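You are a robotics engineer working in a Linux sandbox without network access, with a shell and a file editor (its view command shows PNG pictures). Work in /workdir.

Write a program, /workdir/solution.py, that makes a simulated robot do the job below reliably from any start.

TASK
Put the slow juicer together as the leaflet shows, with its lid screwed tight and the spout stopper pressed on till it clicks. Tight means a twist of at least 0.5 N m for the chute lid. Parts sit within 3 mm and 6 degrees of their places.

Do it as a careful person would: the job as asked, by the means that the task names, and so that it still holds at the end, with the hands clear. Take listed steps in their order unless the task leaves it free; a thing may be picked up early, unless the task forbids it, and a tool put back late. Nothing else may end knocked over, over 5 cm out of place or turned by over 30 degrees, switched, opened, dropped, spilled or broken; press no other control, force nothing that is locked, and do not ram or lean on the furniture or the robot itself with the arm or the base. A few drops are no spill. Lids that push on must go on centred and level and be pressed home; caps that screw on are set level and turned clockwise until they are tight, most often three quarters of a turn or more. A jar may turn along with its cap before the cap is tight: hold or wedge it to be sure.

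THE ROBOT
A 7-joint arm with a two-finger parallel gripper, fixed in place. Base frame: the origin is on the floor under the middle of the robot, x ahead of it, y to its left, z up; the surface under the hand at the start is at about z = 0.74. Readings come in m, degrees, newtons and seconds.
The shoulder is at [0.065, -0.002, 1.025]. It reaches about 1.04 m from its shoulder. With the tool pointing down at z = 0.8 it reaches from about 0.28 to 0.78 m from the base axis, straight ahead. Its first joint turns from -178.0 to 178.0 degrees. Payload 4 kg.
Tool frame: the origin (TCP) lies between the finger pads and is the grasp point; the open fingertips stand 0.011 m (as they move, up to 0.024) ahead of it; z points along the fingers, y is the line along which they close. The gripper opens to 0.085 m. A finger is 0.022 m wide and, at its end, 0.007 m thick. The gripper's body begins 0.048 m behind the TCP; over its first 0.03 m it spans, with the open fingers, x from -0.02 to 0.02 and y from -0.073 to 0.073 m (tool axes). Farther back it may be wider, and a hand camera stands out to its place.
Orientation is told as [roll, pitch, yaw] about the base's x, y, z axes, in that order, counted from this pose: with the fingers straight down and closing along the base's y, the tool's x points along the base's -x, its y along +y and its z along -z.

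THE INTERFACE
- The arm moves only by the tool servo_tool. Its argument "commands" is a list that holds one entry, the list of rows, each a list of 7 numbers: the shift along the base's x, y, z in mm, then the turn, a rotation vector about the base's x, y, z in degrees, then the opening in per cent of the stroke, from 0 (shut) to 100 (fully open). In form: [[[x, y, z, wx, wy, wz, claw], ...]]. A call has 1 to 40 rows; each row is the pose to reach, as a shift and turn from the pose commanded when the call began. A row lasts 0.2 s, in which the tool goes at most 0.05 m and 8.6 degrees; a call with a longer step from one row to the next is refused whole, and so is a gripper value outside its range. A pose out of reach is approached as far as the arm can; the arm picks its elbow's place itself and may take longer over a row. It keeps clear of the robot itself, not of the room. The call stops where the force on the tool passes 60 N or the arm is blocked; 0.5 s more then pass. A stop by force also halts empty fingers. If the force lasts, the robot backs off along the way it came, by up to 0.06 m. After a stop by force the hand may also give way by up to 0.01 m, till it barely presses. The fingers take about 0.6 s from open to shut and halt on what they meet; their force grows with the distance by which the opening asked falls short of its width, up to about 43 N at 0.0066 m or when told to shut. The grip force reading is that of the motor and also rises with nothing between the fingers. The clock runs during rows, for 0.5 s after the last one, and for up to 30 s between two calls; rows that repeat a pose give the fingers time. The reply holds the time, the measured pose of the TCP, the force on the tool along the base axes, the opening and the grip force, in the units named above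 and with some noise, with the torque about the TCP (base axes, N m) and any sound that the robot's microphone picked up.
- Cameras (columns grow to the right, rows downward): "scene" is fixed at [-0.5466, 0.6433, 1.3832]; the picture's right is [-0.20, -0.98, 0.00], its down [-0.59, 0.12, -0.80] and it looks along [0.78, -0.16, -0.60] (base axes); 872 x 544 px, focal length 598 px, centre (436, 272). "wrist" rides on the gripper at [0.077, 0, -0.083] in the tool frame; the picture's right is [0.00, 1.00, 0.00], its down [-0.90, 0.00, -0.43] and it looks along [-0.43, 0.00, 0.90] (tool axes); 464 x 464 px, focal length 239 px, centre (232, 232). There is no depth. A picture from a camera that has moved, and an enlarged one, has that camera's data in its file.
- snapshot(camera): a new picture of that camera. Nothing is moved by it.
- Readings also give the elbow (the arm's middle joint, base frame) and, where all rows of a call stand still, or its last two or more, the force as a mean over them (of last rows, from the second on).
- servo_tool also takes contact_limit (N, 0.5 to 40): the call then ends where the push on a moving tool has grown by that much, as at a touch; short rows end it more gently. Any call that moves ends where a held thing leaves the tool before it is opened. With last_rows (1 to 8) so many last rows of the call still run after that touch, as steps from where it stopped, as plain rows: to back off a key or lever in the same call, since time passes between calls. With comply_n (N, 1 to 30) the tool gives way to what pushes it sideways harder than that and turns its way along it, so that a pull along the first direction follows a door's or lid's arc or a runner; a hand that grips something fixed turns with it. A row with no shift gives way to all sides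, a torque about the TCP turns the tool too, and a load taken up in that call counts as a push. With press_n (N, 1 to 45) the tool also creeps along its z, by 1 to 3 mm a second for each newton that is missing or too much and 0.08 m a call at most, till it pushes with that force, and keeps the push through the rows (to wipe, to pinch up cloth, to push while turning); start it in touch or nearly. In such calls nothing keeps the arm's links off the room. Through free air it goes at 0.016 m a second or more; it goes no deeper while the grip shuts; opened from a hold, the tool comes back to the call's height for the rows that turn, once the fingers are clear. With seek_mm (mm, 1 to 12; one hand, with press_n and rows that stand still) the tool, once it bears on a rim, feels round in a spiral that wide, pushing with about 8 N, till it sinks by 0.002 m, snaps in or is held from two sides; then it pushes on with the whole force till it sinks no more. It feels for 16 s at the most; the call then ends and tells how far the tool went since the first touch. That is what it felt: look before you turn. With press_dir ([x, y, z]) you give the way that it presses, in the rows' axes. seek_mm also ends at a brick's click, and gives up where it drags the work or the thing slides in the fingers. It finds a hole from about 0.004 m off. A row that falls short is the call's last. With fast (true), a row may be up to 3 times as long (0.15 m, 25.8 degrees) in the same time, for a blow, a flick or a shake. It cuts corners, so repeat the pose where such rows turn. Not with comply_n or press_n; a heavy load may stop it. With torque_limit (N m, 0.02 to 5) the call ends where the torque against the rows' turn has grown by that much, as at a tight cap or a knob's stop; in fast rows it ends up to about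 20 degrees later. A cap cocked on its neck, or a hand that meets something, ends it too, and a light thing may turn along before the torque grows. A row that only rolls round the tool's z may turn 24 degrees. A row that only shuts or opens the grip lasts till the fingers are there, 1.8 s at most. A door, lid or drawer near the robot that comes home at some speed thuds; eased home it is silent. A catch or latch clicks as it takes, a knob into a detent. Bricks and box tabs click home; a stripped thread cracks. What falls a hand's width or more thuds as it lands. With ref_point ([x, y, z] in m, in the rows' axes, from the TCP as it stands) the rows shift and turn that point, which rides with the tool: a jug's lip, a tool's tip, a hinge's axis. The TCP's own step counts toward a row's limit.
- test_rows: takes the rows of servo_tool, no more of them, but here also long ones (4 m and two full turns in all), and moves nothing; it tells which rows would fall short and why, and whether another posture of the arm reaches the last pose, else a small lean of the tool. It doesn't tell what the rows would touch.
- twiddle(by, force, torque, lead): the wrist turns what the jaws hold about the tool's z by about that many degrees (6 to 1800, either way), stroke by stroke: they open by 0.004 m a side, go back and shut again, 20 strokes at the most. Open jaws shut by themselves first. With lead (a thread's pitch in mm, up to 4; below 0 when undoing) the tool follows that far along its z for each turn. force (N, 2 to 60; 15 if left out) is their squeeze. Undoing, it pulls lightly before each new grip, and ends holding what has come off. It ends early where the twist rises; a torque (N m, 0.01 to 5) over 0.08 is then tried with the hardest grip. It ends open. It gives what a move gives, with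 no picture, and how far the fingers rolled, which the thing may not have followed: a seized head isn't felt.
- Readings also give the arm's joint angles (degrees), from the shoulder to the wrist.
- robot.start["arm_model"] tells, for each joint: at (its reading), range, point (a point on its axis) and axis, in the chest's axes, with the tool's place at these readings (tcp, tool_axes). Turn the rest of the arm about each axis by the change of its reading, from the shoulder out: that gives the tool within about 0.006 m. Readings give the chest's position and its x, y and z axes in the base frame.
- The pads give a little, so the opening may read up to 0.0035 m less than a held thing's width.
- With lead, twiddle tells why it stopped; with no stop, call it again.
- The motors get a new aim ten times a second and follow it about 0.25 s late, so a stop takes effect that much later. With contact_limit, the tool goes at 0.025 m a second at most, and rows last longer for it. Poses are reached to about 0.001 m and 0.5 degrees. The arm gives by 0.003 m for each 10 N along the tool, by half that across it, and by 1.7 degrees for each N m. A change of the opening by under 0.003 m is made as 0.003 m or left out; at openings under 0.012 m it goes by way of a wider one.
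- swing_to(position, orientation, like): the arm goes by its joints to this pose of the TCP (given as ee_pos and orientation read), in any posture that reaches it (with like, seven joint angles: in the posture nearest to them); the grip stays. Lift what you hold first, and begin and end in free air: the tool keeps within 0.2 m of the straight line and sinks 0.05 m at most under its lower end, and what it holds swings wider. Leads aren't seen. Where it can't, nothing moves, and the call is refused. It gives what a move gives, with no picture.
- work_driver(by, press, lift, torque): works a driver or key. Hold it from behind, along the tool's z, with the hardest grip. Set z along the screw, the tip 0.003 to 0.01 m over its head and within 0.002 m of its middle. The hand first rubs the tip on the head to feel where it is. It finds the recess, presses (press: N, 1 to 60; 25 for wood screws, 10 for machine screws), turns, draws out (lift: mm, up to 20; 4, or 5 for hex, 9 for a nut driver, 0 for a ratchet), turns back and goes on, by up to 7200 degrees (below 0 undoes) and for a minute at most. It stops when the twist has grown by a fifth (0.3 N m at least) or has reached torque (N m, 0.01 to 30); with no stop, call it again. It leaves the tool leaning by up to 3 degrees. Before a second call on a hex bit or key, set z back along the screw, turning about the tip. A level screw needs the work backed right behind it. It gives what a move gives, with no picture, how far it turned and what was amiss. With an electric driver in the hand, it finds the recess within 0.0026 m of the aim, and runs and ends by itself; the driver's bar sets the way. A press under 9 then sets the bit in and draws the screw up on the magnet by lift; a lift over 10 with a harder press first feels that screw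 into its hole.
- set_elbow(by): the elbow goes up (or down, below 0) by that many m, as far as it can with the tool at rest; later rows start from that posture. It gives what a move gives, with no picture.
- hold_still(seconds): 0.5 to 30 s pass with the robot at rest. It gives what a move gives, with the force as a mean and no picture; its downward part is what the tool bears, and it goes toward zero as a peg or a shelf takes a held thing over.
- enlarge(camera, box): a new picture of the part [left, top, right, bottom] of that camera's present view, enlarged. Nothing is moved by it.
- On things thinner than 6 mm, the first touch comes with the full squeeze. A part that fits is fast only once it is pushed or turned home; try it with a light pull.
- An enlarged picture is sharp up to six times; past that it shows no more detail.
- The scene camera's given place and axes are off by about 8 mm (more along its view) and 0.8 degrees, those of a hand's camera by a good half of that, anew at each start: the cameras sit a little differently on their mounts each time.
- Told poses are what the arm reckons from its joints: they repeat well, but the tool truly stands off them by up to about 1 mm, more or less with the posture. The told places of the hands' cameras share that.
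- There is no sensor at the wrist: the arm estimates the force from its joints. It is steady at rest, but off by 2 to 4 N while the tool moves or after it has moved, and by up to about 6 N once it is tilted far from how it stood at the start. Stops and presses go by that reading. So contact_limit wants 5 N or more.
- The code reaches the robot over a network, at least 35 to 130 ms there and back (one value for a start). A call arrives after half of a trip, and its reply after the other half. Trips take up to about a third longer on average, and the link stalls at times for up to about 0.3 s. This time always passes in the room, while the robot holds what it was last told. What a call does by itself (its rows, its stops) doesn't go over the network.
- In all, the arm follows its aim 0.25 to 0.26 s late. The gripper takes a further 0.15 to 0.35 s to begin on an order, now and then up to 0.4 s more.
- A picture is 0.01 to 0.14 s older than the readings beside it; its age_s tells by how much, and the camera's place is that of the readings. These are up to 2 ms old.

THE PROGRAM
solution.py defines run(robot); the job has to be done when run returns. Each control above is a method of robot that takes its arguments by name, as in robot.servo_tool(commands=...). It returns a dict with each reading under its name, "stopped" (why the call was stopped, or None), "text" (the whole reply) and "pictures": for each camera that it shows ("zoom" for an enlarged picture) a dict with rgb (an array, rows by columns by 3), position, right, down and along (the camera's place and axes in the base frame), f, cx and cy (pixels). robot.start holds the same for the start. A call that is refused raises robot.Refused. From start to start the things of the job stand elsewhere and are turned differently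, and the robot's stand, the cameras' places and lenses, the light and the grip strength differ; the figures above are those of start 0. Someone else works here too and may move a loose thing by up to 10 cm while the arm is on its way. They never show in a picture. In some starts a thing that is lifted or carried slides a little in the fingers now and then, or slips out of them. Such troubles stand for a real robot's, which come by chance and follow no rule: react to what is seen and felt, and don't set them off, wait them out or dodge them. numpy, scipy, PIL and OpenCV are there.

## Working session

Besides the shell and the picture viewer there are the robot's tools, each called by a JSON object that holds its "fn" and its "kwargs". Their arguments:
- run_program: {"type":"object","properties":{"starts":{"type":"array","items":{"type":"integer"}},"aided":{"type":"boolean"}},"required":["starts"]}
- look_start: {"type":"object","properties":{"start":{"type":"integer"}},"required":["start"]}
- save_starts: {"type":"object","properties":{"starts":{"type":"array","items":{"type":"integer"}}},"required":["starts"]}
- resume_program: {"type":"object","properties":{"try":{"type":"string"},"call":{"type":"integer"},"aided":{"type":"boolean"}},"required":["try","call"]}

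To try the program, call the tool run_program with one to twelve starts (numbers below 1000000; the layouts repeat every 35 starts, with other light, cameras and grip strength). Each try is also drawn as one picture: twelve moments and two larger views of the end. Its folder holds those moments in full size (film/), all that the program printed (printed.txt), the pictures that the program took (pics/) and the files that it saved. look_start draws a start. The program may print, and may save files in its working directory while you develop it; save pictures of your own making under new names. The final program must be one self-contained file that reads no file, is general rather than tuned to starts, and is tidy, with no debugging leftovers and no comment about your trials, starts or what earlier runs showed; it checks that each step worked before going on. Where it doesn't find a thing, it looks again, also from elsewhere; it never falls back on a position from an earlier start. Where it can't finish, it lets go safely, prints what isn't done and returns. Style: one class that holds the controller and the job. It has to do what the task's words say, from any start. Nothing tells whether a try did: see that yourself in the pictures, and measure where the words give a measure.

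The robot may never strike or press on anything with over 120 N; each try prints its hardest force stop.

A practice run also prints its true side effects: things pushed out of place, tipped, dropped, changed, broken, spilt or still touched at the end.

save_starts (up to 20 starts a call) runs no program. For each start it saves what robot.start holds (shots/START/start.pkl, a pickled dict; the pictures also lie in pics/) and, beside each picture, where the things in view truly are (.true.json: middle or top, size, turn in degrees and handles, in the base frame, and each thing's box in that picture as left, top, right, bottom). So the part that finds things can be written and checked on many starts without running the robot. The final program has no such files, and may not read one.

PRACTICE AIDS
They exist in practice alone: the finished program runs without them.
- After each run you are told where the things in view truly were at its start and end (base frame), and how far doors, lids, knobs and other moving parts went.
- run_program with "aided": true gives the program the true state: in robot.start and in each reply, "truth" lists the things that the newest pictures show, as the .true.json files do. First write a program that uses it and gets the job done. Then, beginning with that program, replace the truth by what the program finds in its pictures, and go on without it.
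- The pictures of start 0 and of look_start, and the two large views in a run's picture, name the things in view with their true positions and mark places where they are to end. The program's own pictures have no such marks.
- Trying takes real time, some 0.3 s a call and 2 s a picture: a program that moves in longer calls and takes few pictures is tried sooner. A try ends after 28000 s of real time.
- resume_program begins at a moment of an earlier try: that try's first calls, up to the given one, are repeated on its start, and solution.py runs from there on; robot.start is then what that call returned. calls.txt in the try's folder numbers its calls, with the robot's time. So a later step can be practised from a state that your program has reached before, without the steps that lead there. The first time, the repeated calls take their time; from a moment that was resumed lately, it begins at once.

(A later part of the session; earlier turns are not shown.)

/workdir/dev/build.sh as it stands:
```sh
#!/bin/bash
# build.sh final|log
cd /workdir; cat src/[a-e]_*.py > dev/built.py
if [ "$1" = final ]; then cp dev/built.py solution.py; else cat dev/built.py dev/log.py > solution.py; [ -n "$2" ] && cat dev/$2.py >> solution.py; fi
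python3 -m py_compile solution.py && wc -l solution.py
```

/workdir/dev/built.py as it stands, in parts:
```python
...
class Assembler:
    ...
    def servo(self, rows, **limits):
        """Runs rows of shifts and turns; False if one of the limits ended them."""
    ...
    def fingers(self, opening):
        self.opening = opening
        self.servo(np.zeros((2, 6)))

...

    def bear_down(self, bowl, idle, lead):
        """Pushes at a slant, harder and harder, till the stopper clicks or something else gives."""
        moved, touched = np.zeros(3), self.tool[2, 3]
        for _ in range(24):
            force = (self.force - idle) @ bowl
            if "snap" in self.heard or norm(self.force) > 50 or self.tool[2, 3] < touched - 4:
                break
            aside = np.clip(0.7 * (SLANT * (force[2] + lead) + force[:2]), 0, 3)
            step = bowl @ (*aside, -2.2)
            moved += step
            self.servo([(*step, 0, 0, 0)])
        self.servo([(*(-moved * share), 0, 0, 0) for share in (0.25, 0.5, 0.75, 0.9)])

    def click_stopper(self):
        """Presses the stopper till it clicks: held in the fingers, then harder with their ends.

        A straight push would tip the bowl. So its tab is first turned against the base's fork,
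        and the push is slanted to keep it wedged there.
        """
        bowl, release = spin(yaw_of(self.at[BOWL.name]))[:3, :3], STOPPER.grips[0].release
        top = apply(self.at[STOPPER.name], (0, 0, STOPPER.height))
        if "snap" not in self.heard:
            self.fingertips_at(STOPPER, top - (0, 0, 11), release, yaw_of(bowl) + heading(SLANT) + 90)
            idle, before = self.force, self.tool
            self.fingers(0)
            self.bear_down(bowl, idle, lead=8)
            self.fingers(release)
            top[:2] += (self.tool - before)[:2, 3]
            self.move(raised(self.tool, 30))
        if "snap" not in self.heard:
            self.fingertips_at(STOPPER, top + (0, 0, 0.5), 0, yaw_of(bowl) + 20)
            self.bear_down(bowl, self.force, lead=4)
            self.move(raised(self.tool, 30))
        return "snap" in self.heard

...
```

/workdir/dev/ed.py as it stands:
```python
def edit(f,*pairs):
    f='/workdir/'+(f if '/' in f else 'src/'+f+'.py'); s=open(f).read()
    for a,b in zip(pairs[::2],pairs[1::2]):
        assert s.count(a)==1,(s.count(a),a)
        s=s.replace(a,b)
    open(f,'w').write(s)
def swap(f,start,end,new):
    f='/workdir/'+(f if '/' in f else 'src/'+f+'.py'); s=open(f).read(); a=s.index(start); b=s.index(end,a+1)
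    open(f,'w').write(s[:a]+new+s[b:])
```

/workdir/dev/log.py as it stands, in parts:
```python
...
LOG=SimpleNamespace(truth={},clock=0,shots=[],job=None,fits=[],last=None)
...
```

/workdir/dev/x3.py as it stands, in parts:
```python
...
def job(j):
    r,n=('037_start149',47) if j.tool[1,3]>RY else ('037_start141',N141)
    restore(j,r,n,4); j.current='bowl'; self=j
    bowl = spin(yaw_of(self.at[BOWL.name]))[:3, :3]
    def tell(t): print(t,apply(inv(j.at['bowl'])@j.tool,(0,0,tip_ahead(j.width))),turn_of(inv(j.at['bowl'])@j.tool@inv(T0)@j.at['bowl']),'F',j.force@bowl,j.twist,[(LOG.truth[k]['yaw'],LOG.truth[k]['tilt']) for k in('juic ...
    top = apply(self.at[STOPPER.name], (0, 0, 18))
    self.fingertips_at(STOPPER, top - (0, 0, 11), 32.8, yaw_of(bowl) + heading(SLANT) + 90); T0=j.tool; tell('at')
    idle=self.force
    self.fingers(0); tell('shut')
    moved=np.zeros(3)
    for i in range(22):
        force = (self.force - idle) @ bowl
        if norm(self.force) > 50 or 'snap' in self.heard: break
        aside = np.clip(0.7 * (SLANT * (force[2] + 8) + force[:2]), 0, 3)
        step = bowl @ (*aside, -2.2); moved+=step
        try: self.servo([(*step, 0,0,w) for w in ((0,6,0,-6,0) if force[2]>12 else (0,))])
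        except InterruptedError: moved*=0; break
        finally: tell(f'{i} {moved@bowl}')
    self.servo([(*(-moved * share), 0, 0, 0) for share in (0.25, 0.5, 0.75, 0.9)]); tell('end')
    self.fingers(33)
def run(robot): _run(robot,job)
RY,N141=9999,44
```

```bash
cd /workdir; grep -v '^\s*$' runs/040_start141/printed.txt | cut -c1-220
```

```text
at [-87.8   0.3  41.8] [-0. -0. -0.] F [-0.3 -0.1  0.4] 0.09 [(34.0, 0), (-97.0, 0), (36.0, 0)]
shut [-87.7   0.3  41. ] [-0. -0. -0.] F [-0.4  0.   0.6] 0.11 [(35.0, 0), (-97.0, 0), (36.0, 0)]
0 [ 2.2  1.8 -2.2] [-86.7   2.1  40.9] [ 0.   0.1 -0. ] F [-4.2 -0.9  3.5] 0.05 [(34.0, 0), (-97.0, 0), (36.0, 0)]
1 [ 2.4  3.6 -4.4] [-86.8   2.5  40.9] [-0.1  0.1 -0. ] F [-5.5 -2.7  6.9] 0.03 [(34.0, 0), (-97.0, 0), (36.0, 0)]
2 [ 2.6  4.8 -6.6] [-86.7   2.6  40.8] [-0.2  0.2 -0.1] F [-7.2 -4.8 10.4] 0.05 [(34.0, 0), (-97.0, 0), (36.0, 0)]
3 [ 2.7  5.3 -8.8] [-86.8   2.6  40.8] [-0.1  0.1 -0.2] F [-8.5 -5.2 15. ] 0.01 [(34.0, 0), (-97.0, 0), (36.0, 0)]
4 [  2.9   6.5 -11. ] [-86.8   2.8  40.6] [ 0.   0.3 -0.3] F [-9.7 -4.4 19. ] -0.04 [(34.0, 0), (-98.0, 0), (36.0, 0)]
5 [  3.5   9.1 -13.2] [-86.8   3.5  40.9] [-0.4  0.1 -0.5] F [-11.3 -12.5  23.9] -0.16 [(34.0, 0), (-98.0, 1), (36.0, 0)]
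6 [  4.2   9.1 -15.4] [-86.7   3.3  40.7] [-0.3  0.3 -0.6] F [-15.7 -12.3  27.7] -0.06 [(34.0, 0), (-98.0, 1), (36.0, 0)]
   heard snap 243.1
7 [  4.2   9.1 -17.6] [-87.2   3.3  39.5] [-0.3  0.4 -0.2] F [-16.6 -10.3  26.9] -0.21 [(34.0, 0), (-97.0, 0), (36.0, 0)]
end [-87.7   1.9  39.7] [0.  0.3 0.1] F [-1.   1.1  0.3] -0.18 [(35.0, 0), (-96.0, 0), (36.0, 0)]
TRUE cup 1.9/0/0 cup 1.4/0/0 siev 1.0/0/0 bowl 0.8/0/0 stop 1.1/0/0 seal 318.2/-116/0 cage 435.7/-116/0 bask 309.7/-116/0 auge 405.9/-128/0 lid 308.3/-176/0 hopp 513.7/-242/0 push 654.8/-202/0 | BAD shaft seal wiper cage
END 246.0 0 1
```

```bash
cd /workdir; dev/py - <<'E'
from ed import *
edit('dev/x3.py',"((0,6,0,-6,0) if force[2]>12 else (0,))","((4,-4,0) if force[2]>20 else (0,))",
"    self.servo([(*(-moved * share)","    for w in (4,4,-8,-8,8): self.servo([(0,0,0,0,0,w)]); tell(f'w{w}')\n    self.servo([(*(-moved * share)",
"    self.fingers(33)\n","    for i in range(4): self.servo([(0,0,1,0,0,0)]); tell('pull'); print(LOG.truth['spout stopper'])\n    self.fingers(33)\n")
E
dev/build.sh log x3
```

```text
1403 solution.py
```

{"fn": "resume_program", "kwargs": {"try": "037_start141", "call": 150, "aided": true}}

```text
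start 141: the program ran to its end; ended at 251 s after 28 calls; force stops 0; side effects: none; picture: runs/041_start141/film.png
truly, at the start (base frame, m): juicer base middle [0.406, 0.508, 0.817], turned 36.0 degrees; juice cup middle [0.103, 0.703, 0.786], turned -42.0 degrees; pulp cup middle [0.036, 0.633, 0.786], turned -42.0 degrees; foam sieve middle [0.154, 0.518, 0.756], turned -42.0 degrees; juicer bowl middle [0.231, 0.727, 0.781], turned -42.0 degrees; shaft seal middle [0.093, 0.573, 0.75], turned -42.0 degrees; wiper cage middle [0.69, 0.181, 0.773], turned -44.0 degrees; strainer basket middle [0.548, 0.235, 0.777], turned -44.0 degrees; pressing auger middle [0.551, 0.131, 0.774], turned -44.0 degrees; feed hopper middle [0.213, 0.594, 0.764], turned -42.0 degrees; fruit pusher middle [0.625, 0.085, 0.792], turned -44.0 degrees; spout stopper middle [0.126, 0.621, 0.753], turned -42.0 degrees; chute lid middle [0.65, 0.324, 0.784], turned -44.0 degrees
truly, at the end (base frame, m): juicer base middle [0.406, 0.508, 0.817], turned 36.0 degrees; juice cup middle [0.317, 0.448, 0.792], turned -67.0 degrees; pulp cup middle [0.493, 0.572, 0.792], turned -77.0 degrees; foam sieve middle [0.318, 0.448, 0.831], turned -77.0 degrees; juicer bowl middle [0.407, 0.504, 0.893], turned 35.0 degrees; shaft seal middle [0.093, 0.573, 0.75], turned -42.0 degrees; wiper cage middle [0.69, 0.181, 0.773], turned -44.0 degrees; strainer basket middle [0.548, 0.235, 0.777], turned -44.0 degrees; pressing auger middle [0.551, 0.131, 0.774], turned -44.0 degrees; feed hopper middle [0.213, 0.594, 0.764], turned -42.0 degrees; fruit pusher middle [0.625, 0.085, 0.792], turned -44.0 degrees; spout stopper middle [0.332, 0.46, 0.898], turned -94.0 degrees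; chute lid middle [0.65, 0.324, 0.784], turned -44.0 degrees; juicer bowl tray middle [0.172, 0.66, 0.748], turned -42.0 degrees; juicer tray middle [0.63, 0.219, 0.748], turned -44.0 degrees; juicer leaflet middle [0.707, 0.701, 0.873], turned -24.0 degrees
```

```bash
cd /workdir; grep -v '^\s*$' runs/041_start141/printed.txt | cut -c1-320
```

```text
at [-87.5   1.1  41.4] [-0. -0.  0.] F [-1.3 -0.1  1. ] 0.08 [(34.0, 0), (-97.0, 0), (36.0, 0)]
shut [-87.4   1.   40.7] [ 0.  -0.  -0.1] F [-1.4 -0.1  1.4] 0.05 [(34.0, 0), (-96.0, 0), (36.0, 0)]
0 [ 2.1  1.7 -2.2] [-86.9   2.3  40.5] [-0.1  0.1 -0. ] F [-4.7 -0.6  4.7] -0.01 [(34.0, 0), (-96.0, 0), (36.0, 0)]
1 [ 2.8  3.9 -4.4] [-86.9   2.4  40.4] [-0.2  0.4 -0.1] F [-9.2 -3.7  9.1] -0.02 [(34.0, 0), (-96.0, 0), (36.0, 0)]
2 [ 2.8  4.7 -6.6] [-86.9   2.4  40.4] [-0.4  0.2 -0.1] F [-9.7 -5.6 14. ] -0.02 [(34.0, 0), (-96.0, 0), (36.0, 0)]
3 [ 2.8  5.2 -8.8] [-86.9   2.6  40.4] [-0.4  0.2 -0.1] F [-10.5  -6.   17. ] -0.01 [(34.0, 0), (-96.0, 0), (36.0, 0)]
4 [  2.8   6.1 -11. ] [-86.9   2.6  40.3] [-0.4  0.2 -0.2] F [-12.2  -7.6  20.4] -0.01 [(34.0, 0), (-96.0, 0), (36.0, 0)]
5 [  2.8   6.5 -13.2] [-86.8   2.6  40.3] [-0.4  0.2 -0.2] F [-13.1  -8.   23.6] -0.03 [(34.0, 0), (-96.0, 0), (36.0, 0)]
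6 [  2.8   7.4 -15.4] [-86.9   3.2  40.1] [-0.6 -0.1 -0.1] F [-12.2  -9.2  24.7] 0.07 [(34.0, 0), (-96.0, 0), (36.0, 0)]
   heard snap 240.6
7 [  3.7   7.6 -17.6] [-87.3   2.9  39.2] [-0.6  0.1 -0. ] F [-15.8  -8.7  27.9] 0.0 [(34.0, 0), (-96.0, 0), (36.0, 0)]
w4 [-87.3   2.9  39.1] [-0.4  0.1  3.7] F [-16.1  -8.5  27.1] -0.03 [(34.0, 0), (-92.0, 0), (36.0, 0)]
w4 [-87.4   3.   39.1] [-0.6  0.3  7.8] F [-16.6 -10.1  28.8] 0.0 [(34.0, 0), (-88.0, 0), (36.0, 0)]
w-8 [-87.3   2.9  39.1] [-0.4  0.3  0.3] F [-15.2  -8.8  28.1] 0.02 [(34.0, 0), (-95.0, 0), (36.0, 0)]
w-8 [-87.1   2.8  39. ] [-0.6  0.1 -7.9] F [-14.6 -11.1  27.6] 0.08 [(34.0, 0), (-102.0, 0), (36.0, 0)]
w8 [-87.2   2.8  39. ] [-0.6  0.3 -0.3] F [-15.5  -9.9  28.9] -0.08 [(34.0, 0), (-94.0, 0), (36.0, 0)]
end [-87.7   2.3  39.1] [-0.1  0.   0.1] F [-0.3  2.3  2.3] -0.06 [(34.0, 1), (-94.0, 1), (36.0, 0)]
pull [-87.8   1.8  39.2] [-0.2  0.2 -0. ] F [-0.3  1.7  0.6] -0.03 [(35.0, 0), (-94.0, 0), (36.0, 0)]
{'name': 'spout stopper', 'centre': [0.332, 0.46, 0.898], 'size': [0.021, 0.021, 0.018], 'yaw': -94.0, 'tilt': 0, 'foot_top_z': [0.889, 0.907]}
pull [-88.1   1.7  39.5] [-0.1  0.3 -0. ] F [-0.4  1.8  0. ] -0.09 [(35.0, 0), (-94.0, 0), (36.0, 0)]
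{'name': 'spout stopper', 'centre': [0.332, 0.46, 0.898], 'size': [0.021, 0.021, 0.018], 'yaw': -94.0, 'tilt': 0, 'foot_top_z': [0.889, 0.907]}
pull [-86.9   1.5  40.7] [-0.1  0.4 -0. ] F [-0.6  1.5 -0.2] -0.11 [(35.0, 1), (-94.0, 1), (36.0, 0)]
{'name': 'spout stopper', 'centre': [0.333, 0.46, 0.9], 'size': [0.021, 0.021, 0.018], 'yaw': -94.0, 'tilt': 1, 'foot_top_z': [0.89, 0.909]}
pull [-87.2   1.5  41.4] [-0.1  0.3 -0. ] F [-0.6  1.4 -0.3] -0.11 [(35.0, 1), (-94.0, 1), (36.0, 0)]
{'name': 'spout stopper', 'centre': [0.333, 0.46, 0.9], 'size': [0.021, 0.021, 0.018], 'yaw': -94.0, 'tilt': 1, 'foot_top_z': [0.891, 0.91]}
TRUE cup 1.9/0/0 cup 1.4/0/0 siev 1.0/0/0 bowl 1.8/0/0 stop 1.3/0/0 seal 318.2/-116/0 cage 436.4/-116/0 bask 309.7/-116/0 auge 405.9/-128/0 lid 309.1/-176/0 hopp 513.7/-242/0 push 654.8/-202/0 | BAD shaft seal wiper cage strainer basket auger chute lid hopper pusher
END 250.4 0 1
```

```bash
cd /workdir; dev/py - <<'E'
from ed import *
edit('e_job','''    def bear_down(self, bowl, idle, lead):
        """Pushes at a slant, harder and harder, till the stopper clicks or something else gives."""''',
'''    def bear_down(self, bowl, idle, lead, wiggle):
        """Pushes at a slant, harder and harder, till the stopper clicks or something else gives."""''',
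'''            self.servo([(*step, 0, 0, 0)])
''','''            self.servo([(*step, 0, 0, turn) for turn in ((wiggle, -wiggle, 0) if force[2] > 16 else (0,))])
''','self.bear_down(bowl, idle, lead=8)','self.bear_down(bowl, idle, lead=8, wiggle=4)','self.bear_down(bowl, self.force, lead=4)','self.bear_down(bowl, self.force, lead=4, wiggle=0)',
'''"""Presses the stopper till it clicks: held in the fingers, then harder with their ends.''','''"""Presses the stopper till it clicks: wiggled in the fingers or, if they slip, with their ends.''')
E
sed -i '$d' dev/x4.py; echo "SEED,NDROP,POOL=2,2,list(range(12))" >> dev/x4.py; dev/build.sh log x4; grep -h -A12 "slipped" runs/037_start141/printed.txt | cut -c1-150; grep -l "slipped" runs/02[0-9]_*/printed.txt runs/03[01]_*/printed.txt | head -20
```

```text
1399 solution.py
Trying again: the auger slipped.
    #70 c271 inspect auger q0.07 s1.0 e[  5.4   5.9 169.7] t7/0
    #71 c271 inspect auger q0.53 s1.0 e[ 0.4 -1.1 -0.5] t1/0
    #72 c275 inspect auger q0.55 s1.0 e[ 0.1 -0.8 -0.1] t1/0
    #73 c275 inspect auger q0.55 s1.0 e[ 0.1 -0.8 -0.1] t1/0
  plan auger cost 0.0 z56.5 lean 0 tool 1/0 roll -0/4 seat True tilt 0 0.1s
    #74 c277 pick auger q0.71 s1.0 e[ 0.2 -0.9 -0.2] t1/0
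    #75 c280 pick auger q0.71 s1.0 e[ 0.3 -1.  -0. ] t0/0
    #76 c283 pick auger q0.69 s0.9 e[ 0.4 -0.7  0.2] t0/0
    #77 c288 measure_load auger q0.64 s0.5 e[0.4 0.2 0.6] t1/1
    #78 c290 measure_load auger q0.65 s0.5 e[ 0.7 -0.5 -0.3] t0/1
  lowered auger 0.1 F[0.  0.3 2.2]
    #79 c298 inspect auger q0.64 s1.0 e[ 0.6  0.5 -0.4] t1/0
runs/026_start4/printed.txt
runs/030_start8/printed.txt
runs/031_start0/printed.txt
runs/031_start13/printed.txt
runs/031_start15/printed.txt
runs/031_start16/printed.txt
runs/031_start17/printed.txt
runs/031_start19/printed.txt
runs/031_start2/printed.txt
runs/031_start3/printed.txt
```

{"fn": "run_program", "kwargs": {"starts": [152,153,154,155,156,157,158,159,178,182,184,177], "aided": true}}

```text
start 152: the program ran to its end; ended at 217 s after 125 calls; force stops 0; side effects: none; picture: runs/042_start152/film.png
truly, at the start (base frame, m): juicer base middle [0.349, 0.521, 0.817], turned -51.0 degrees; juice cup middle [0.05, 0.784, 0.786], turned -48.0 degrees; pulp cup middle [-0.024, 0.721, 0.786], turned -48.0 degrees; foam sieve middle [0.08, 0.594, 0.756], turned -48.0 degrees; juicer bowl middle [0.179, 0.793, 0.781], turned -48.0 degrees; shaft seal middle [0.026, 0.655, 0.75], turned -48.0 degrees; wiper cage middle [0.624, 0.241, 0.773], turned -47.0 degrees; strainer basket middle [0.485, 0.304, 0.777], turned -47.0 degrees; pressing auger middle [0.482, 0.199, 0.774], turned -47.0 degrees; feed hopper middle [0.148, 0.663, 0.764], turned -48.0 degrees; fruit pusher middle [0.553, 0.149, 0.792], turned -47.0 degrees; spout stopper middle [0.064, 0.7, 0.753], turned -48.0 degrees; chute lid middle [0.593, 0.386, 0.784], turned -47.0 degrees
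truly, at the end (base frame, m): juicer base middle [0.349, 0.521, 0.817], turned -51.0 degrees; juice cup middle [0.283, 0.607, 0.792], turned -30.0 degrees; pulp cup middle [0.05, 0.776, 0.786], turned -155.0 degrees; foam sieve middle [0.08, 0.594, 0.756], turned -48.0 degrees; juicer bowl middle [0.179, 0.793, 0.781], turned -48.0 degrees; shaft seal middle [0.026, 0.655, 0.75], turned -48.0 degrees; wiper cage middle [0.624, 0.241, 0.773], turned -47.0 degrees; strainer basket middle [0.485, 0.304, 0.777], turned -47.0 degrees; pressing auger middle [0.482, 0.199, 0.774], turned -47.0 degrees; feed hopper middle [0.148, 0.663, 0.764], turned -48.0 degrees; fruit pusher middle [0.553, 0.149, 0.792], turned -47.0 degrees; spout stopper middle [0.064, 0.7, 0.753], turned -48.0 degrees; chute lid middle [0.593, 0.386, 0.784], turned -47.0 degrees; juicer bowl tray middle [0.114, 0.734, 0.748], turned -48.0 degrees; napkin middle [0.031, 1.102, 0.758], its own corners [[0.039, 1.044, 0.74], [-0.045, 1.057, 0.755], [-0.02, 1.194, 0.741], [0.191, 1.107, 0.741]], 32% lying open

start 153: the program ran to its end; ended at 502 s after 297 calls; force stops 0; side effects: none; picture: runs/042_start153/film.png
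truly, at the start (base frame, m): juicer base middle [0.344, 0.522, 0.817], turned -11.0 degrees; juice cup middle [0.037, 0.786, 0.786], turned -46.0 degrees; pulp cup middle [-0.034, 0.72, 0.786], turned -46.0 degrees; foam sieve middle [0.076, 0.598, 0.756], turned -46.0 degrees; juicer bowl middle [0.166, 0.802, 0.781], turned -46.0 degrees; shaft seal middle [0.019, 0.657, 0.75], turned -46.0 degrees; wiper cage middle [0.624, 0.238, 0.773], turned -49.0 degrees; strainer basket middle [0.487, 0.304, 0.777], turned -49.0 degrees; pressing auger middle [0.481, 0.199, 0.774], turned -49.0 degrees; feed hopper middle [0.14, 0.67, 0.764], turned -46.0 degrees; fruit pusher middle [0.55, 0.147, 0.792], turned -49.0 degrees; spout stopper middle [0.055, 0.703, 0.753], turned -46.0 degrees; chute lid middle [0.596, 0.383, 0.784], turned -49.0 degrees; juicer tray middle [0.566, 0.281, 0.748], turned -49.0 degrees
truly, at the end (base frame, m): juicer base middle [0.344, 0.522, 0.817], turned -11.0 degrees; juice cup middle [0.239, 0.544, 0.792], turned -116.0 degrees; pulp cup middle [0.451, 0.503, 0.792], turned -126.0 degrees; foam sieve middle [0.239, 0.543, 0.831], turned -114.0 degrees; juicer bowl middle [0.343, 0.518, 0.893], turned -13.0 degrees; wiper cage middle [0.345, 0.526, 0.889], turned -28.0 degrees; strainer basket middle [0.346, 0.525, 0.893], turned -31.0 degrees; pressing auger middle [0.345, 0.524, 0.902], turned -14.0 degrees; feed hopper middle [0.148, 0.725, 0.764], turned -46.0 degrees; fruit pusher middle [0.55, 0.147, 0.792], turned -49.0 degrees; spout stopper middle [0.26, 0.544, 0.898], turned -102.0 degrees; chute lid middle [0.596, 0.383, 0.784], turned -49.0 degrees; juicer leaflet middle [0.532, 0.768, 0.873], turned -54.0 degrees;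 juicer tray middle [0.566, 0.281, 0.748], turned -49.0 degrees

start 154: the program ran to its end; ended at 664 s after 410 calls; force stops 0; side effects: none; picture: runs/042_start154/film.png
truly, at the start (base frame, m): juicer base middle [0.337, 0.443, 0.817], turned 54.0 degrees; juice cup middle [0.055, 0.71, 0.786], turned -51.0 degrees; pulp cup middle [-0.022, 0.65, 0.786], turned -51.0 degrees; foam sieve middle [0.077, 0.519, 0.756], turned -51.0 degrees; juicer bowl middle [0.185, 0.714, 0.781], turned -51.0 degrees; shaft seal middle [0.026, 0.582, 0.75], turned -51.0 degrees; wiper cage middle [0.629, 0.168, 0.773], turned -44.0 degrees; strainer basket middle [0.487, 0.223, 0.777], turned -44.0 degrees; pressing auger middle [0.49, 0.118, 0.774], turned -44.0 degrees; feed hopper middle [0.147, 0.585, 0.764], turned -51.0 degrees; fruit pusher middle [0.563, 0.072, 0.792], turned -44.0 degrees; spout stopper middle [0.066, 0.625, 0.753], turned -51.0 degrees; chute lid middle [0.59, 0.311, 0.784], turned -44.0 degrees; juicer tray middle [0.569, 0.206, 0.748], turned -44.0 degrees
truly, at the end (base frame, m): juicer base middle [0.337, 0.443, 0.817], turned 54.0 degrees; juice cup middle [0.27, 0.357, 0.792], turned -77.0 degrees; pulp cup middle [0.4, 0.532, 0.792], turned -96.0 degrees; foam sieve middle [0.269, 0.357, 0.831], turned -80.0 degrees; juicer bowl middle [0.341, 0.441, 0.893], turned 52.0 degrees; wiper cage middle [0.336, 0.447, 0.889], turned 17.0 degrees; strainer basket middle [0.336, 0.447, 0.893], turned -3.0 degrees; pressing auger middle [0.335, 0.444, 0.902], turned -1.0 degrees; feed hopper middle [0.335, 0.445, 1.006], turned -67.0 degrees; fruit pusher middle [0.336, 0.446, 0.994], turned -10.0 degrees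; spout stopper middle [0.282, 0.376, 0.898], turned -98.0 degrees; chute lid middle [0.336, 0.446, 0.96], turned -153.0 degrees; juicer leaflet middle [0.582, 0.637, 0.873], turned -50.0 degrees

start 155: the program ran to its end; ended at 676 s after 398 calls; force stops 0; side effects: none; picture: runs/042_start155/film.png
truly, at the start (base frame, m): juicer base middle [0.446, 0.034, 0.817], turned 167.0 degrees; juice cup middle [0.436, 0.434, 0.786], turned -84.0 degrees; pulp cup middle [0.34, 0.425, 0.786], turned -84.0 degrees; foam sieve middle [0.351, 0.262, 0.756], turned -84.0 degrees; juicer bowl middle [0.547, 0.367, 0.781], turned -84.0 degrees; shaft seal middle [0.342, 0.343, 0.75], turned -84.0 degrees; wiper cage middle [0.477, -0.373, 0.773], turned -81.0 degrees; strainer basket middle [0.395, -0.245, 0.777], turned -81.0 degrees; pressing auger middle [0.335, -0.33, 0.774], turned -81.0 degrees; feed hopper middle [0.446, 0.279, 0.764], turned -84.0 degrees; fruit pusher middle [0.367, -0.412, 0.792], turned -81.0 degrees; spout stopper middle [0.399, 0.357, 0.753], turned -84.0 degrees; chute lid middle [0.531, -0.235, 0.784], turned -81.0 degrees; juicer bowl tray middle [0.46, 0.356, 0.748], turned -84.0 degrees
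truly, at the end (base frame, m): juicer base middle [0.446, 0.034, 0.817], turned 167.0 degrees; juice cup middle [0.55, 0.005, 0.792], turned -115.0 degrees; pulp cup middle [0.34, 0.057, 0.792], turned -128.0 degrees; foam sieve middle [0.551, 0.005, 0.831], turned -146.0 degrees; juicer bowl middle [0.447, 0.038, 0.893], turned 165.0 degrees; wiper cage middle [0.445, 0.032, 0.889], turned -36.0 degrees; strainer basket middle [0.446, 0.032, 0.893], turned -56.0 degrees; pressing auger middle [0.445, 0.031, 0.902], turned -26.0 degrees; feed hopper middle [0.444, 0.031, 1.006], turned -108.0 degrees; fruit pusher middle [0.444, 0.031, 0.994], turned -18.0 degrees; spout stopper middle [0.529, 0.009, 0.898], turned -157.0 degrees; chute lid middle [0.444, 0.032, 0.96], turned 161.0 degrees

start 156: the program ran to its end; ended at 626 s after 367 calls; force stops 0; side effects: none; picture: runs/042_start156/film.png
truly, at the start (base frame, m): juicer base middle [0.534, 0.127, 0.817], turned 124.0 degrees; juice cup middle [0.455, 0.52, 0.786], turned -90.0 degrees; pulp cup middle [0.358, 0.522, 0.786], turned -90.0 degrees; foam sieve middle [0.352, 0.358, 0.756], turned -90.0 degrees; juicer bowl middle [0.558, 0.441, 0.781], turned -90.0 degrees; shaft seal middle [0.352, 0.44, 0.75], turned -90.0 degrees; wiper cage middle [0.448, -0.283, 0.773], turned -96.0 degrees; strainer basket middle [0.404, -0.137, 0.777], turned -96.0 degrees; pressing auger middle [0.323, -0.204, 0.774], turned -96.0 degrees; feed hopper middle [0.448, 0.365, 0.764], turned -90.0 degrees; fruit pusher middle [0.332, -0.29, 0.792], turned -96.0 degrees; spout stopper middle [0.41, 0.448, 0.753], turned -90.0 degrees; chute lid middle [0.537, -0.165, 0.784], turned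 -96.0 degrees; juicer tray middle [0.441, -0.212, 0.748], turned -96.0 degrees
truly, at the end (base frame, m): juicer base middle [0.534, 0.127, 0.817], turned 124.0 degrees; juice cup middle [0.591, 0.036, 0.792], turned -167.0 degrees; pulp cup middle [0.472, 0.217, 0.792], turned -167.0 degrees; foam sieve middle [0.59, 0.035, 0.831], turned -154.0 degrees; juicer bowl middle [0.537, 0.129, 0.893], turned 122.0 degrees; wiper cage middle [0.531, 0.127, 0.889], turned -45.0 degrees; strainer basket middle [0.532, 0.127, 0.893], turned -24.0 degrees; pressing auger middle [0.531, 0.126, 0.902], turned -43.0 degrees; feed hopper middle [0.53, 0.127, 1.006], turned -116.0 degrees; fruit pusher middle [0.531, 0.127, 0.994], turned -24.0 degrees; spout stopper middle [0.577, 0.052, 0.898], turned 163.0 degrees; chute lid middle [0.531, 0.127, 0.96], turned 159.0 degrees; juicer leaflet middle [0.857, 0.171, 0.873], turned -87.0 degrees

start 157: the program ran to its end; ended at 640 s after 413 calls; force stops 0; side effects: none; picture: runs/042_start157/film.png
truly, at the start (base frame, m): juicer base middle [0.321, 0.569, 0.817], turned 15.0 degrees; juice cup middle [0.038, 0.817, 0.786], turned -47.0 degrees; pulp cup middle [-0.035, 0.753, 0.786], turned -47.0 degrees; foam sieve middle [0.072, 0.628, 0.756], turned -47.0 degrees; juicer bowl middle [0.167, 0.829, 0.781], turned -47.0 degrees; shaft seal middle [0.016, 0.689, 0.75], turned -47.0 degrees; wiper cage middle [0.579, 0.288, 0.773], turned -45.0 degrees; strainer basket middle [0.438, 0.345, 0.777], turned -45.0 degrees; pressing auger middle [0.439, 0.241, 0.774], turned -45.0 degrees; feed hopper middle [0.138, 0.698, 0.764], turned -47.0 degrees; fruit pusher middle [0.512, 0.193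, 0.792], turned -45.0 degrees; spout stopper middle [0.054, 0.734, 0.753], turned -47.0 degrees; chute lid middle [0.542, 0.432, 0.784], turned -45.0 degrees
truly, at the end (base frame, m): juicer base middle [0.321, 0.569, 0.817], turned 15.0 degrees; juice cup middle [0.217, 0.543, 0.792], turned -92.0 degrees; pulp cup middle [0.425, 0.599, 0.792], turned -110.0 degrees; foam sieve middle [0.217, 0.543, 0.831], turned -91.0 degrees; juicer bowl middle [0.322, 0.565, 0.893], turned 13.0 degrees; wiper cage middle [0.321, 0.573, 0.889], turned -63.0 degrees; strainer basket middle [0.321, 0.573, 0.893], turned -63.0 degrees; pressing auger middle [0.32, 0.571, 0.902], turned -11.0 degrees; feed hopper middle [0.321, 0.572, 1.006], turned -60.0 degrees; fruit pusher middle [0.321, 0.572, 0.994], turned 7.0 degrees; spout stopper middle [0.236, 0.552, 0.898], turned -132.0 degrees; chute lid middle [0.321, 0.572, 0.96], turned -163.0 degrees

start 158: the program ran to its end; ended at 248 s after 119 calls; force stops 0; side effects: none; picture: runs/042_start158/film.png
truly, at the start (base frame, m): juicer base middle [0.295, 0.532, 0.817], turned -107.0 degrees; juice cup middle [-0.024, 0.777, 0.786], turned -43.0 degrees; pulp cup middle [-0.091, 0.707, 0.786], turned -43.0 degrees; foam sieve middle [0.025, 0.591, 0.756], turned -43.0 degrees; juicer bowl middle [0.104, 0.799, 0.781], turned -43.0 degrees; shaft seal middle [-0.035, 0.647, 0.75], turned -43.0 degrees; wiper cage middle [0.543, 0.239, 0.773], turned -47.0 degrees; strainer basket middle [0.404, 0.301, 0.777], turned -47.0 degrees; pressing auger middle [0.401, 0.197, 0.774], turned -47.0 degrees; feed hopper middle [0.085, 0.667, 0.764], turned -43.0 degrees; fruit pusher middle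 [0.472, 0.147, 0.792], turned -47.0 degrees; spout stopper middle [-0.001, 0.695, 0.753], turned -43.0 degrees; chute lid middle [0.511, 0.384, 0.784], turned -47.0 degrees; juicer bowl tray middle [0.045, 0.734, 0.748], turned -43.0 degrees
truly, at the end (base frame, m): juicer base middle [0.293, 0.526, 0.817], turned -106.0 degrees; juice cup middle [-0.039, 0.799, 0.781], turned 78.0 degrees; pulp cup middle [-0.091, 0.707, 0.786], turned -43.0 degrees; foam sieve middle [0.025, 0.591, 0.756], turned -43.0 degrees; juicer bowl middle [0.104, 0.799, 0.781], turned -43.0 degrees; shaft seal middle [-0.035, 0.647, 0.75], turned -43.0 degrees; wiper cage middle [0.543, 0.239, 0.773], turned -47.0 degrees; feed hopper middle [0.098, 0.663, 0.764], turned -33.0 degrees; fruit pusher middle [0.472, 0.147, 0.792], turned -47.0 degrees; spout stopper middle [-0.001, 0.695, 0.753], turned -43.0 degrees; chute lid middle [0.511, 0.384, 0.784], turned -47.0 degrees; juicer bowl tray middle [0.045, 0.734, 0.748], turned -43.0 degrees; napkin middle [-0.039, 1.102, 0.758], its own corners [[-0.032, 1.044, 0.74], [-0.116, 1.057, 0.755], [-0.09, 1.194, 0.741], [0.12, 1.107, 0.741]], 32% lying open

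start 159: the program ran to its end; ended at 589 s after 362 calls; force stops 0; side effects: none; picture: runs/042_start159/film.png
truly, at the start (base frame, m): juicer base middle [0.457, 0.091, 0.817], turned 167.0 degrees; juice cup middle [0.423, 0.531, 0.786], turned -90.0 degrees; pulp cup middle [0.326, 0.533, 0.786], turned -90.0 degrees; foam sieve middle [0.319, 0.369, 0.756], turned -90.0 degrees; juicer bowl middle [0.526, 0.452, 0.781], turned -90.0 degrees; shaft seal middle [0.319, 0.451, 0.75], turned -90.0 degrees; wiper cage middle [0.485, -0.26, 0.773], turned -90.0 degrees; strainer basket middle [0.425, -0.12, 0.777], turned -90.0 degrees; pressing auger middle [0.352, -0.195, 0.774], turned -90.0 degrees; feed hopper middle [0.415, 0.376, 0.764], turned -90.0 degrees; fruit pusher middle [0.37, -0.28, 0.792], turned -90.0 degrees; spout stopper middle [0.377, 0.459, 0.753], turned -90.0 degrees; chute lid middle [0.56, -0.132, 0.784], turned -90.0 degrees; juicer tray middle [0.47, -0.19, 0.748], turned -90.0 degrees
truly, at the end (base frame, m): juicer base middle [0.457, 0.091, 0.817], turned 167.0 degrees; juice cup middle [0.562, 0.065, 0.792], turned -142.0 degrees; pulp cup middle [0.351, 0.112, 0.792], turned -144.0 degrees; foam sieve middle [0.562, 0.065, 0.831], turned -116.0 degrees; juicer bowl middle [0.458, 0.095, 0.893], turned 165.0 degrees; wiper cage middle [0.457, 0.089, 0.889], turned -12.0 degrees; strainer basket middle [0.458, 0.09, 0.893], turned -12.0 degrees; pressing auger middle [0.457, 0.088, 0.902], turned -43.0 degrees; feed hopper middle [0.455, 0.088, 1.006], turned -112.0 degrees; fruit pusher middle [0.456, 0.088, 0.994], turned -21.0 degrees; spout stopper middle [0.541, 0.066, 0.898], turned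 -152.0 degrees; chute lid middle [0.456, 0.088, 0.96], turned 153.0 degrees

start 178: the program ran to its end; ended at 729 s after 423 calls; force stops 0; side effects: none; picture: runs/042_start178/film.png
truly, at the start (base frame, m): juicer base middle [0.334, 0.519, 0.817], turned -151.0 degrees; juice cup middle [0.018, 0.749, 0.786], turned -51.0 degrees; pulp cup middle [-0.059, 0.69, 0.786], turned -51.0 degrees; foam sieve middle [0.039, 0.559, 0.756], turned -51.0 degrees; juicer bowl middle [0.147, 0.753, 0.781], turned -51.0 degrees; shaft seal middle [-0.013, 0.623, 0.75], turned -51.0 degrees; wiper cage middle [0.602, 0.227, 0.773], turned -53.0 degrees; strainer basket middle [0.47, 0.303, 0.777], turned -53.0 degrees; pressing auger middle [0.457, 0.199, 0.774], turned -53.0 degrees; feed hopper middle [0.109, 0.624, 0.764], turned -51.0 degrees; fruit pusher middle [0.522, 0.142, 0.792], turned -53.0 degrees; spout stopper middle [0.028, 0.665, 0.753], turned -51.0 degrees; chute lid middle [0.586, 0.374, 0.784], turned -53.0 degrees; juicer tray middle [0.548, 0.274, 0.748], turned -53.0 degrees
truly, at the end (base frame, m): juicer base middle [0.334, 0.519, 0.817], turned -151.0 degrees; juice cup middle [0.429, 0.572, 0.792], turned -101.0 degrees; pulp cup middle [0.241, 0.466, 0.792], turned -92.0 degrees; foam sieve middle [0.429, 0.572, 0.831], turned -79.0 degrees; juicer bowl middle [0.331, 0.525, 0.893], turned -153.0 degrees; wiper cage middle [0.333, 0.517, 0.889], turned -48.0 degrees; strainer basket middle [0.333, 0.518, 0.893], turned -66.0 degrees; pressing auger middle [0.334, 0.517, 0.902], turned -15.0 degrees; feed hopper middle [0.333, 0.518, 1.006], turned -71.0 degrees; fruit pusher middle [0.333, 0.519,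 0.994], turned 1.0 degrees; spout stopper middle [0.411, 0.559, 0.898], turned -103.0 degrees; chute lid middle [0.333, 0.518, 0.96], turned -169.0 degrees

start 182: the program ran to its end; ended at 819 s after 459 calls; force stops 0; side effects: none; picture: runs/042_start182/film.png
truly, at the start (base frame, m): juicer base middle [0.294, 0.55, 0.817], turned -126.0 degrees; juice cup middle [0.019, 0.761, 0.786], turned -46.0 degrees; pulp cup middle [-0.052, 0.696, 0.786], turned -46.0 degrees; foam sieve middle [0.057, 0.573, 0.756], turned -46.0 degrees; juicer bowl middle [0.148, 0.776, 0.781], turned -46.0 degrees; shaft seal middle [0.0, 0.632, 0.75], turned -46.0 degrees; wiper cage middle [0.582, 0.215, 0.773], turned -64.0 degrees; strainer basket middle [0.467, 0.315, 0.777], turned -64.0 degrees; pressing auger middle [0.434, 0.216, 0.774], turned -64.0 degrees; feed hopper middle [0.121, 0.644, 0.764], turned -46.0 degrees; fruit pusher middle [0.487, 0.147, 0.792], turned -64.0 degrees; spout stopper middle [0.036, 0.678, 0.753], turned -46.0 degrees; chute lid middle [0.593, 0.363, 0.784], turned -64.0 degrees
truly, at the end (base frame, m): juicer base middle [0.294, 0.549, 0.817], turned -126.0 degrees; juice cup middle [0.361, 0.635, 0.792], turned -81.0 degrees; pulp cup middle [0.231, 0.461, 0.792], turned -72.0 degrees; foam sieve middle [0.361, 0.636, 0.831], turned -117.0 degrees; juicer bowl middle [0.29, 0.553, 0.893], turned -128.0 degrees; wiper cage middle [0.295, 0.549, 0.889], turned -54.0 degrees; strainer basket middle [0.295, 0.549, 0.893], turned -73.0 degrees; pressing auger middle [0.295, 0.548, 0.902], turned -20.0 degrees; feed hopper middle [0.294, 0.548, 1.006], turned -63.0 degrees; fruit pusher middle [0.295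, 0.548, 0.994], turned -9.0 degrees; spout stopper middle [0.349, 0.617, 0.898], turned -100.0 degrees; chute lid middle [0.295, 0.548, 0.96], turned -172.0 degrees; juicer leaflet middle [0.551, 0.737, 0.873], turned -50.0 degrees

start 184: the program ran to its end; ended at 797 s after 440 calls; force stops 0; side effects: none; picture: runs/042_start184/film.png
truly, at the start (base frame, m): juicer base middle [0.354, 0.54, 0.817], turned -116.0 degrees; juice cup middle [0.013, 0.798, 0.786], turned -37.0 degrees; pulp cup middle [-0.047, 0.722, 0.786], turned -37.0 degrees; foam sieve middle [0.081, 0.619, 0.756], turned -37.0 degrees; juicer bowl middle [0.137, 0.834, 0.781], turned -37.0 degrees; shaft seal middle [0.015, 0.668, 0.75], turned -37.0 degrees; wiper cage middle [0.593, 0.272, 0.773], turned -46.0 degrees; strainer basket middle [0.453, 0.332, 0.777], turned -46.0 degrees; pressing auger middle [0.452, 0.227, 0.774], turned -46.0 degrees; feed hopper middle [0.133, 0.7, 0.764], turned -37.0 degrees; fruit pusher middle [0.524, 0.178, 0.792], turned -46.0 degrees; spout stopper middle [0.043, 0.719, 0.753], turned -37.0 degrees; chute lid middle [0.559, 0.416, 0.784], turned -46.0 degrees; juicer tray middle [0.534, 0.312, 0.748], turned -46.0 degrees
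truly, at the end (base frame, m): juicer base middle [0.354, 0.54, 0.817], turned -116.0 degrees; juice cup middle [0.404, 0.638, 0.792], turned -73.0 degrees; pulp cup middle [0.309, 0.443, 0.792], turned -72.0 degrees; foam sieve middle [0.404, 0.639, 0.831], turned -64.0 degrees; juicer bowl middle [0.349, 0.543, 0.893], turned -117.0 degrees; wiper cage middle [0.356, 0.54, 0.889], turned 28.0 degrees; strainer basket middle [0.357, 0.54, 0.893], turned 2.0 degrees; pressing auger middle [0.356, 0.54, 0.902], turned -12.0 degrees; feed hopper middle [0.354, 0.54, 1.006], turned -62.0 degrees; fruit pusher middle [0.354, 0.54, 0.994], turned 28.0 degrees; spout stopper middle [0.395, 0.617, 0.898], turned -106.0 degrees; chute lid middle [0.355, 0.539, 0.96], turned -168.0 degrees

start 177: the program ran to its end; ended at 820 s after 464 calls; force stops 0; side effects: none; picture: runs/042_start177/film.png
truly, at the start (base frame, m): juicer base middle [0.401, 0.494, 0.817], turned -48.0 degrees; juice cup middle [0.041, 0.715, 0.786], turned -36.0 degrees; pulp cup middle [-0.018, 0.638, 0.786], turned -36.0 degrees; foam sieve middle [0.111, 0.536, 0.756], turned -36.0 degrees; juicer bowl middle [0.166, 0.752, 0.781], turned -36.0 degrees; shaft seal middle [0.045, 0.585, 0.75], turned -36.0 degrees; wiper cage middle [0.645, 0.183, 0.773], turned -37.0 degrees; strainer basket middle [0.497, 0.219, 0.777], turned -37.0 degrees; pressing auger middle [0.513, 0.116, 0.774], turned -37.0 degrees; feed hopper middle [0.162, 0.618, 0.764], turned -36.0 degrees; fruit pusher middle [0.592, 0.079, 0.792], turned -37.0 degrees; spout stopper middle [0.073, 0.636, 0.753], turned -36.0 degrees; chute lid middle [0.588, 0.32, 0.784], turned -37.0 degrees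; juicer tray middle [0.58, 0.213, 0.748], turned -37.0 degrees
truly, at the end (base frame, m): juicer base middle [0.401, 0.494, 0.817], turned -48.0 degrees; juice cup middle [0.33, 0.576, 0.792], turned -27.0 degrees; pulp cup middle [0.474, 0.415, 0.792], turned -39.0 degrees; foam sieve middle [0.329, 0.576, 0.831], turned -25.0 degrees; juicer bowl middle [0.397, 0.491, 0.893], turned -50.0 degrees; wiper cage middle [0.403, 0.496, 0.889], turned -26.0 degrees; strainer basket middle [0.403, 0.497, 0.893], turned -10.0 degrees; pressing auger middle [0.401, 0.495, 0.902], turned -69.0 degrees; feed hopper middle [0.403, 0.494, 1.006], turned -64.0 degrees; fruit pusher middle [0.403, 0.494, 0.994], turned 26.0 degrees; spout stopper middle [0.347, 0.562, 0.898], turned -39.0 degrees; chute lid middle [0.403, 0.495, 0.96], turned -159.0 degrees; juicer leaflet middle [0.635, 0.725, 0.873], turned -57.0 degrees
```

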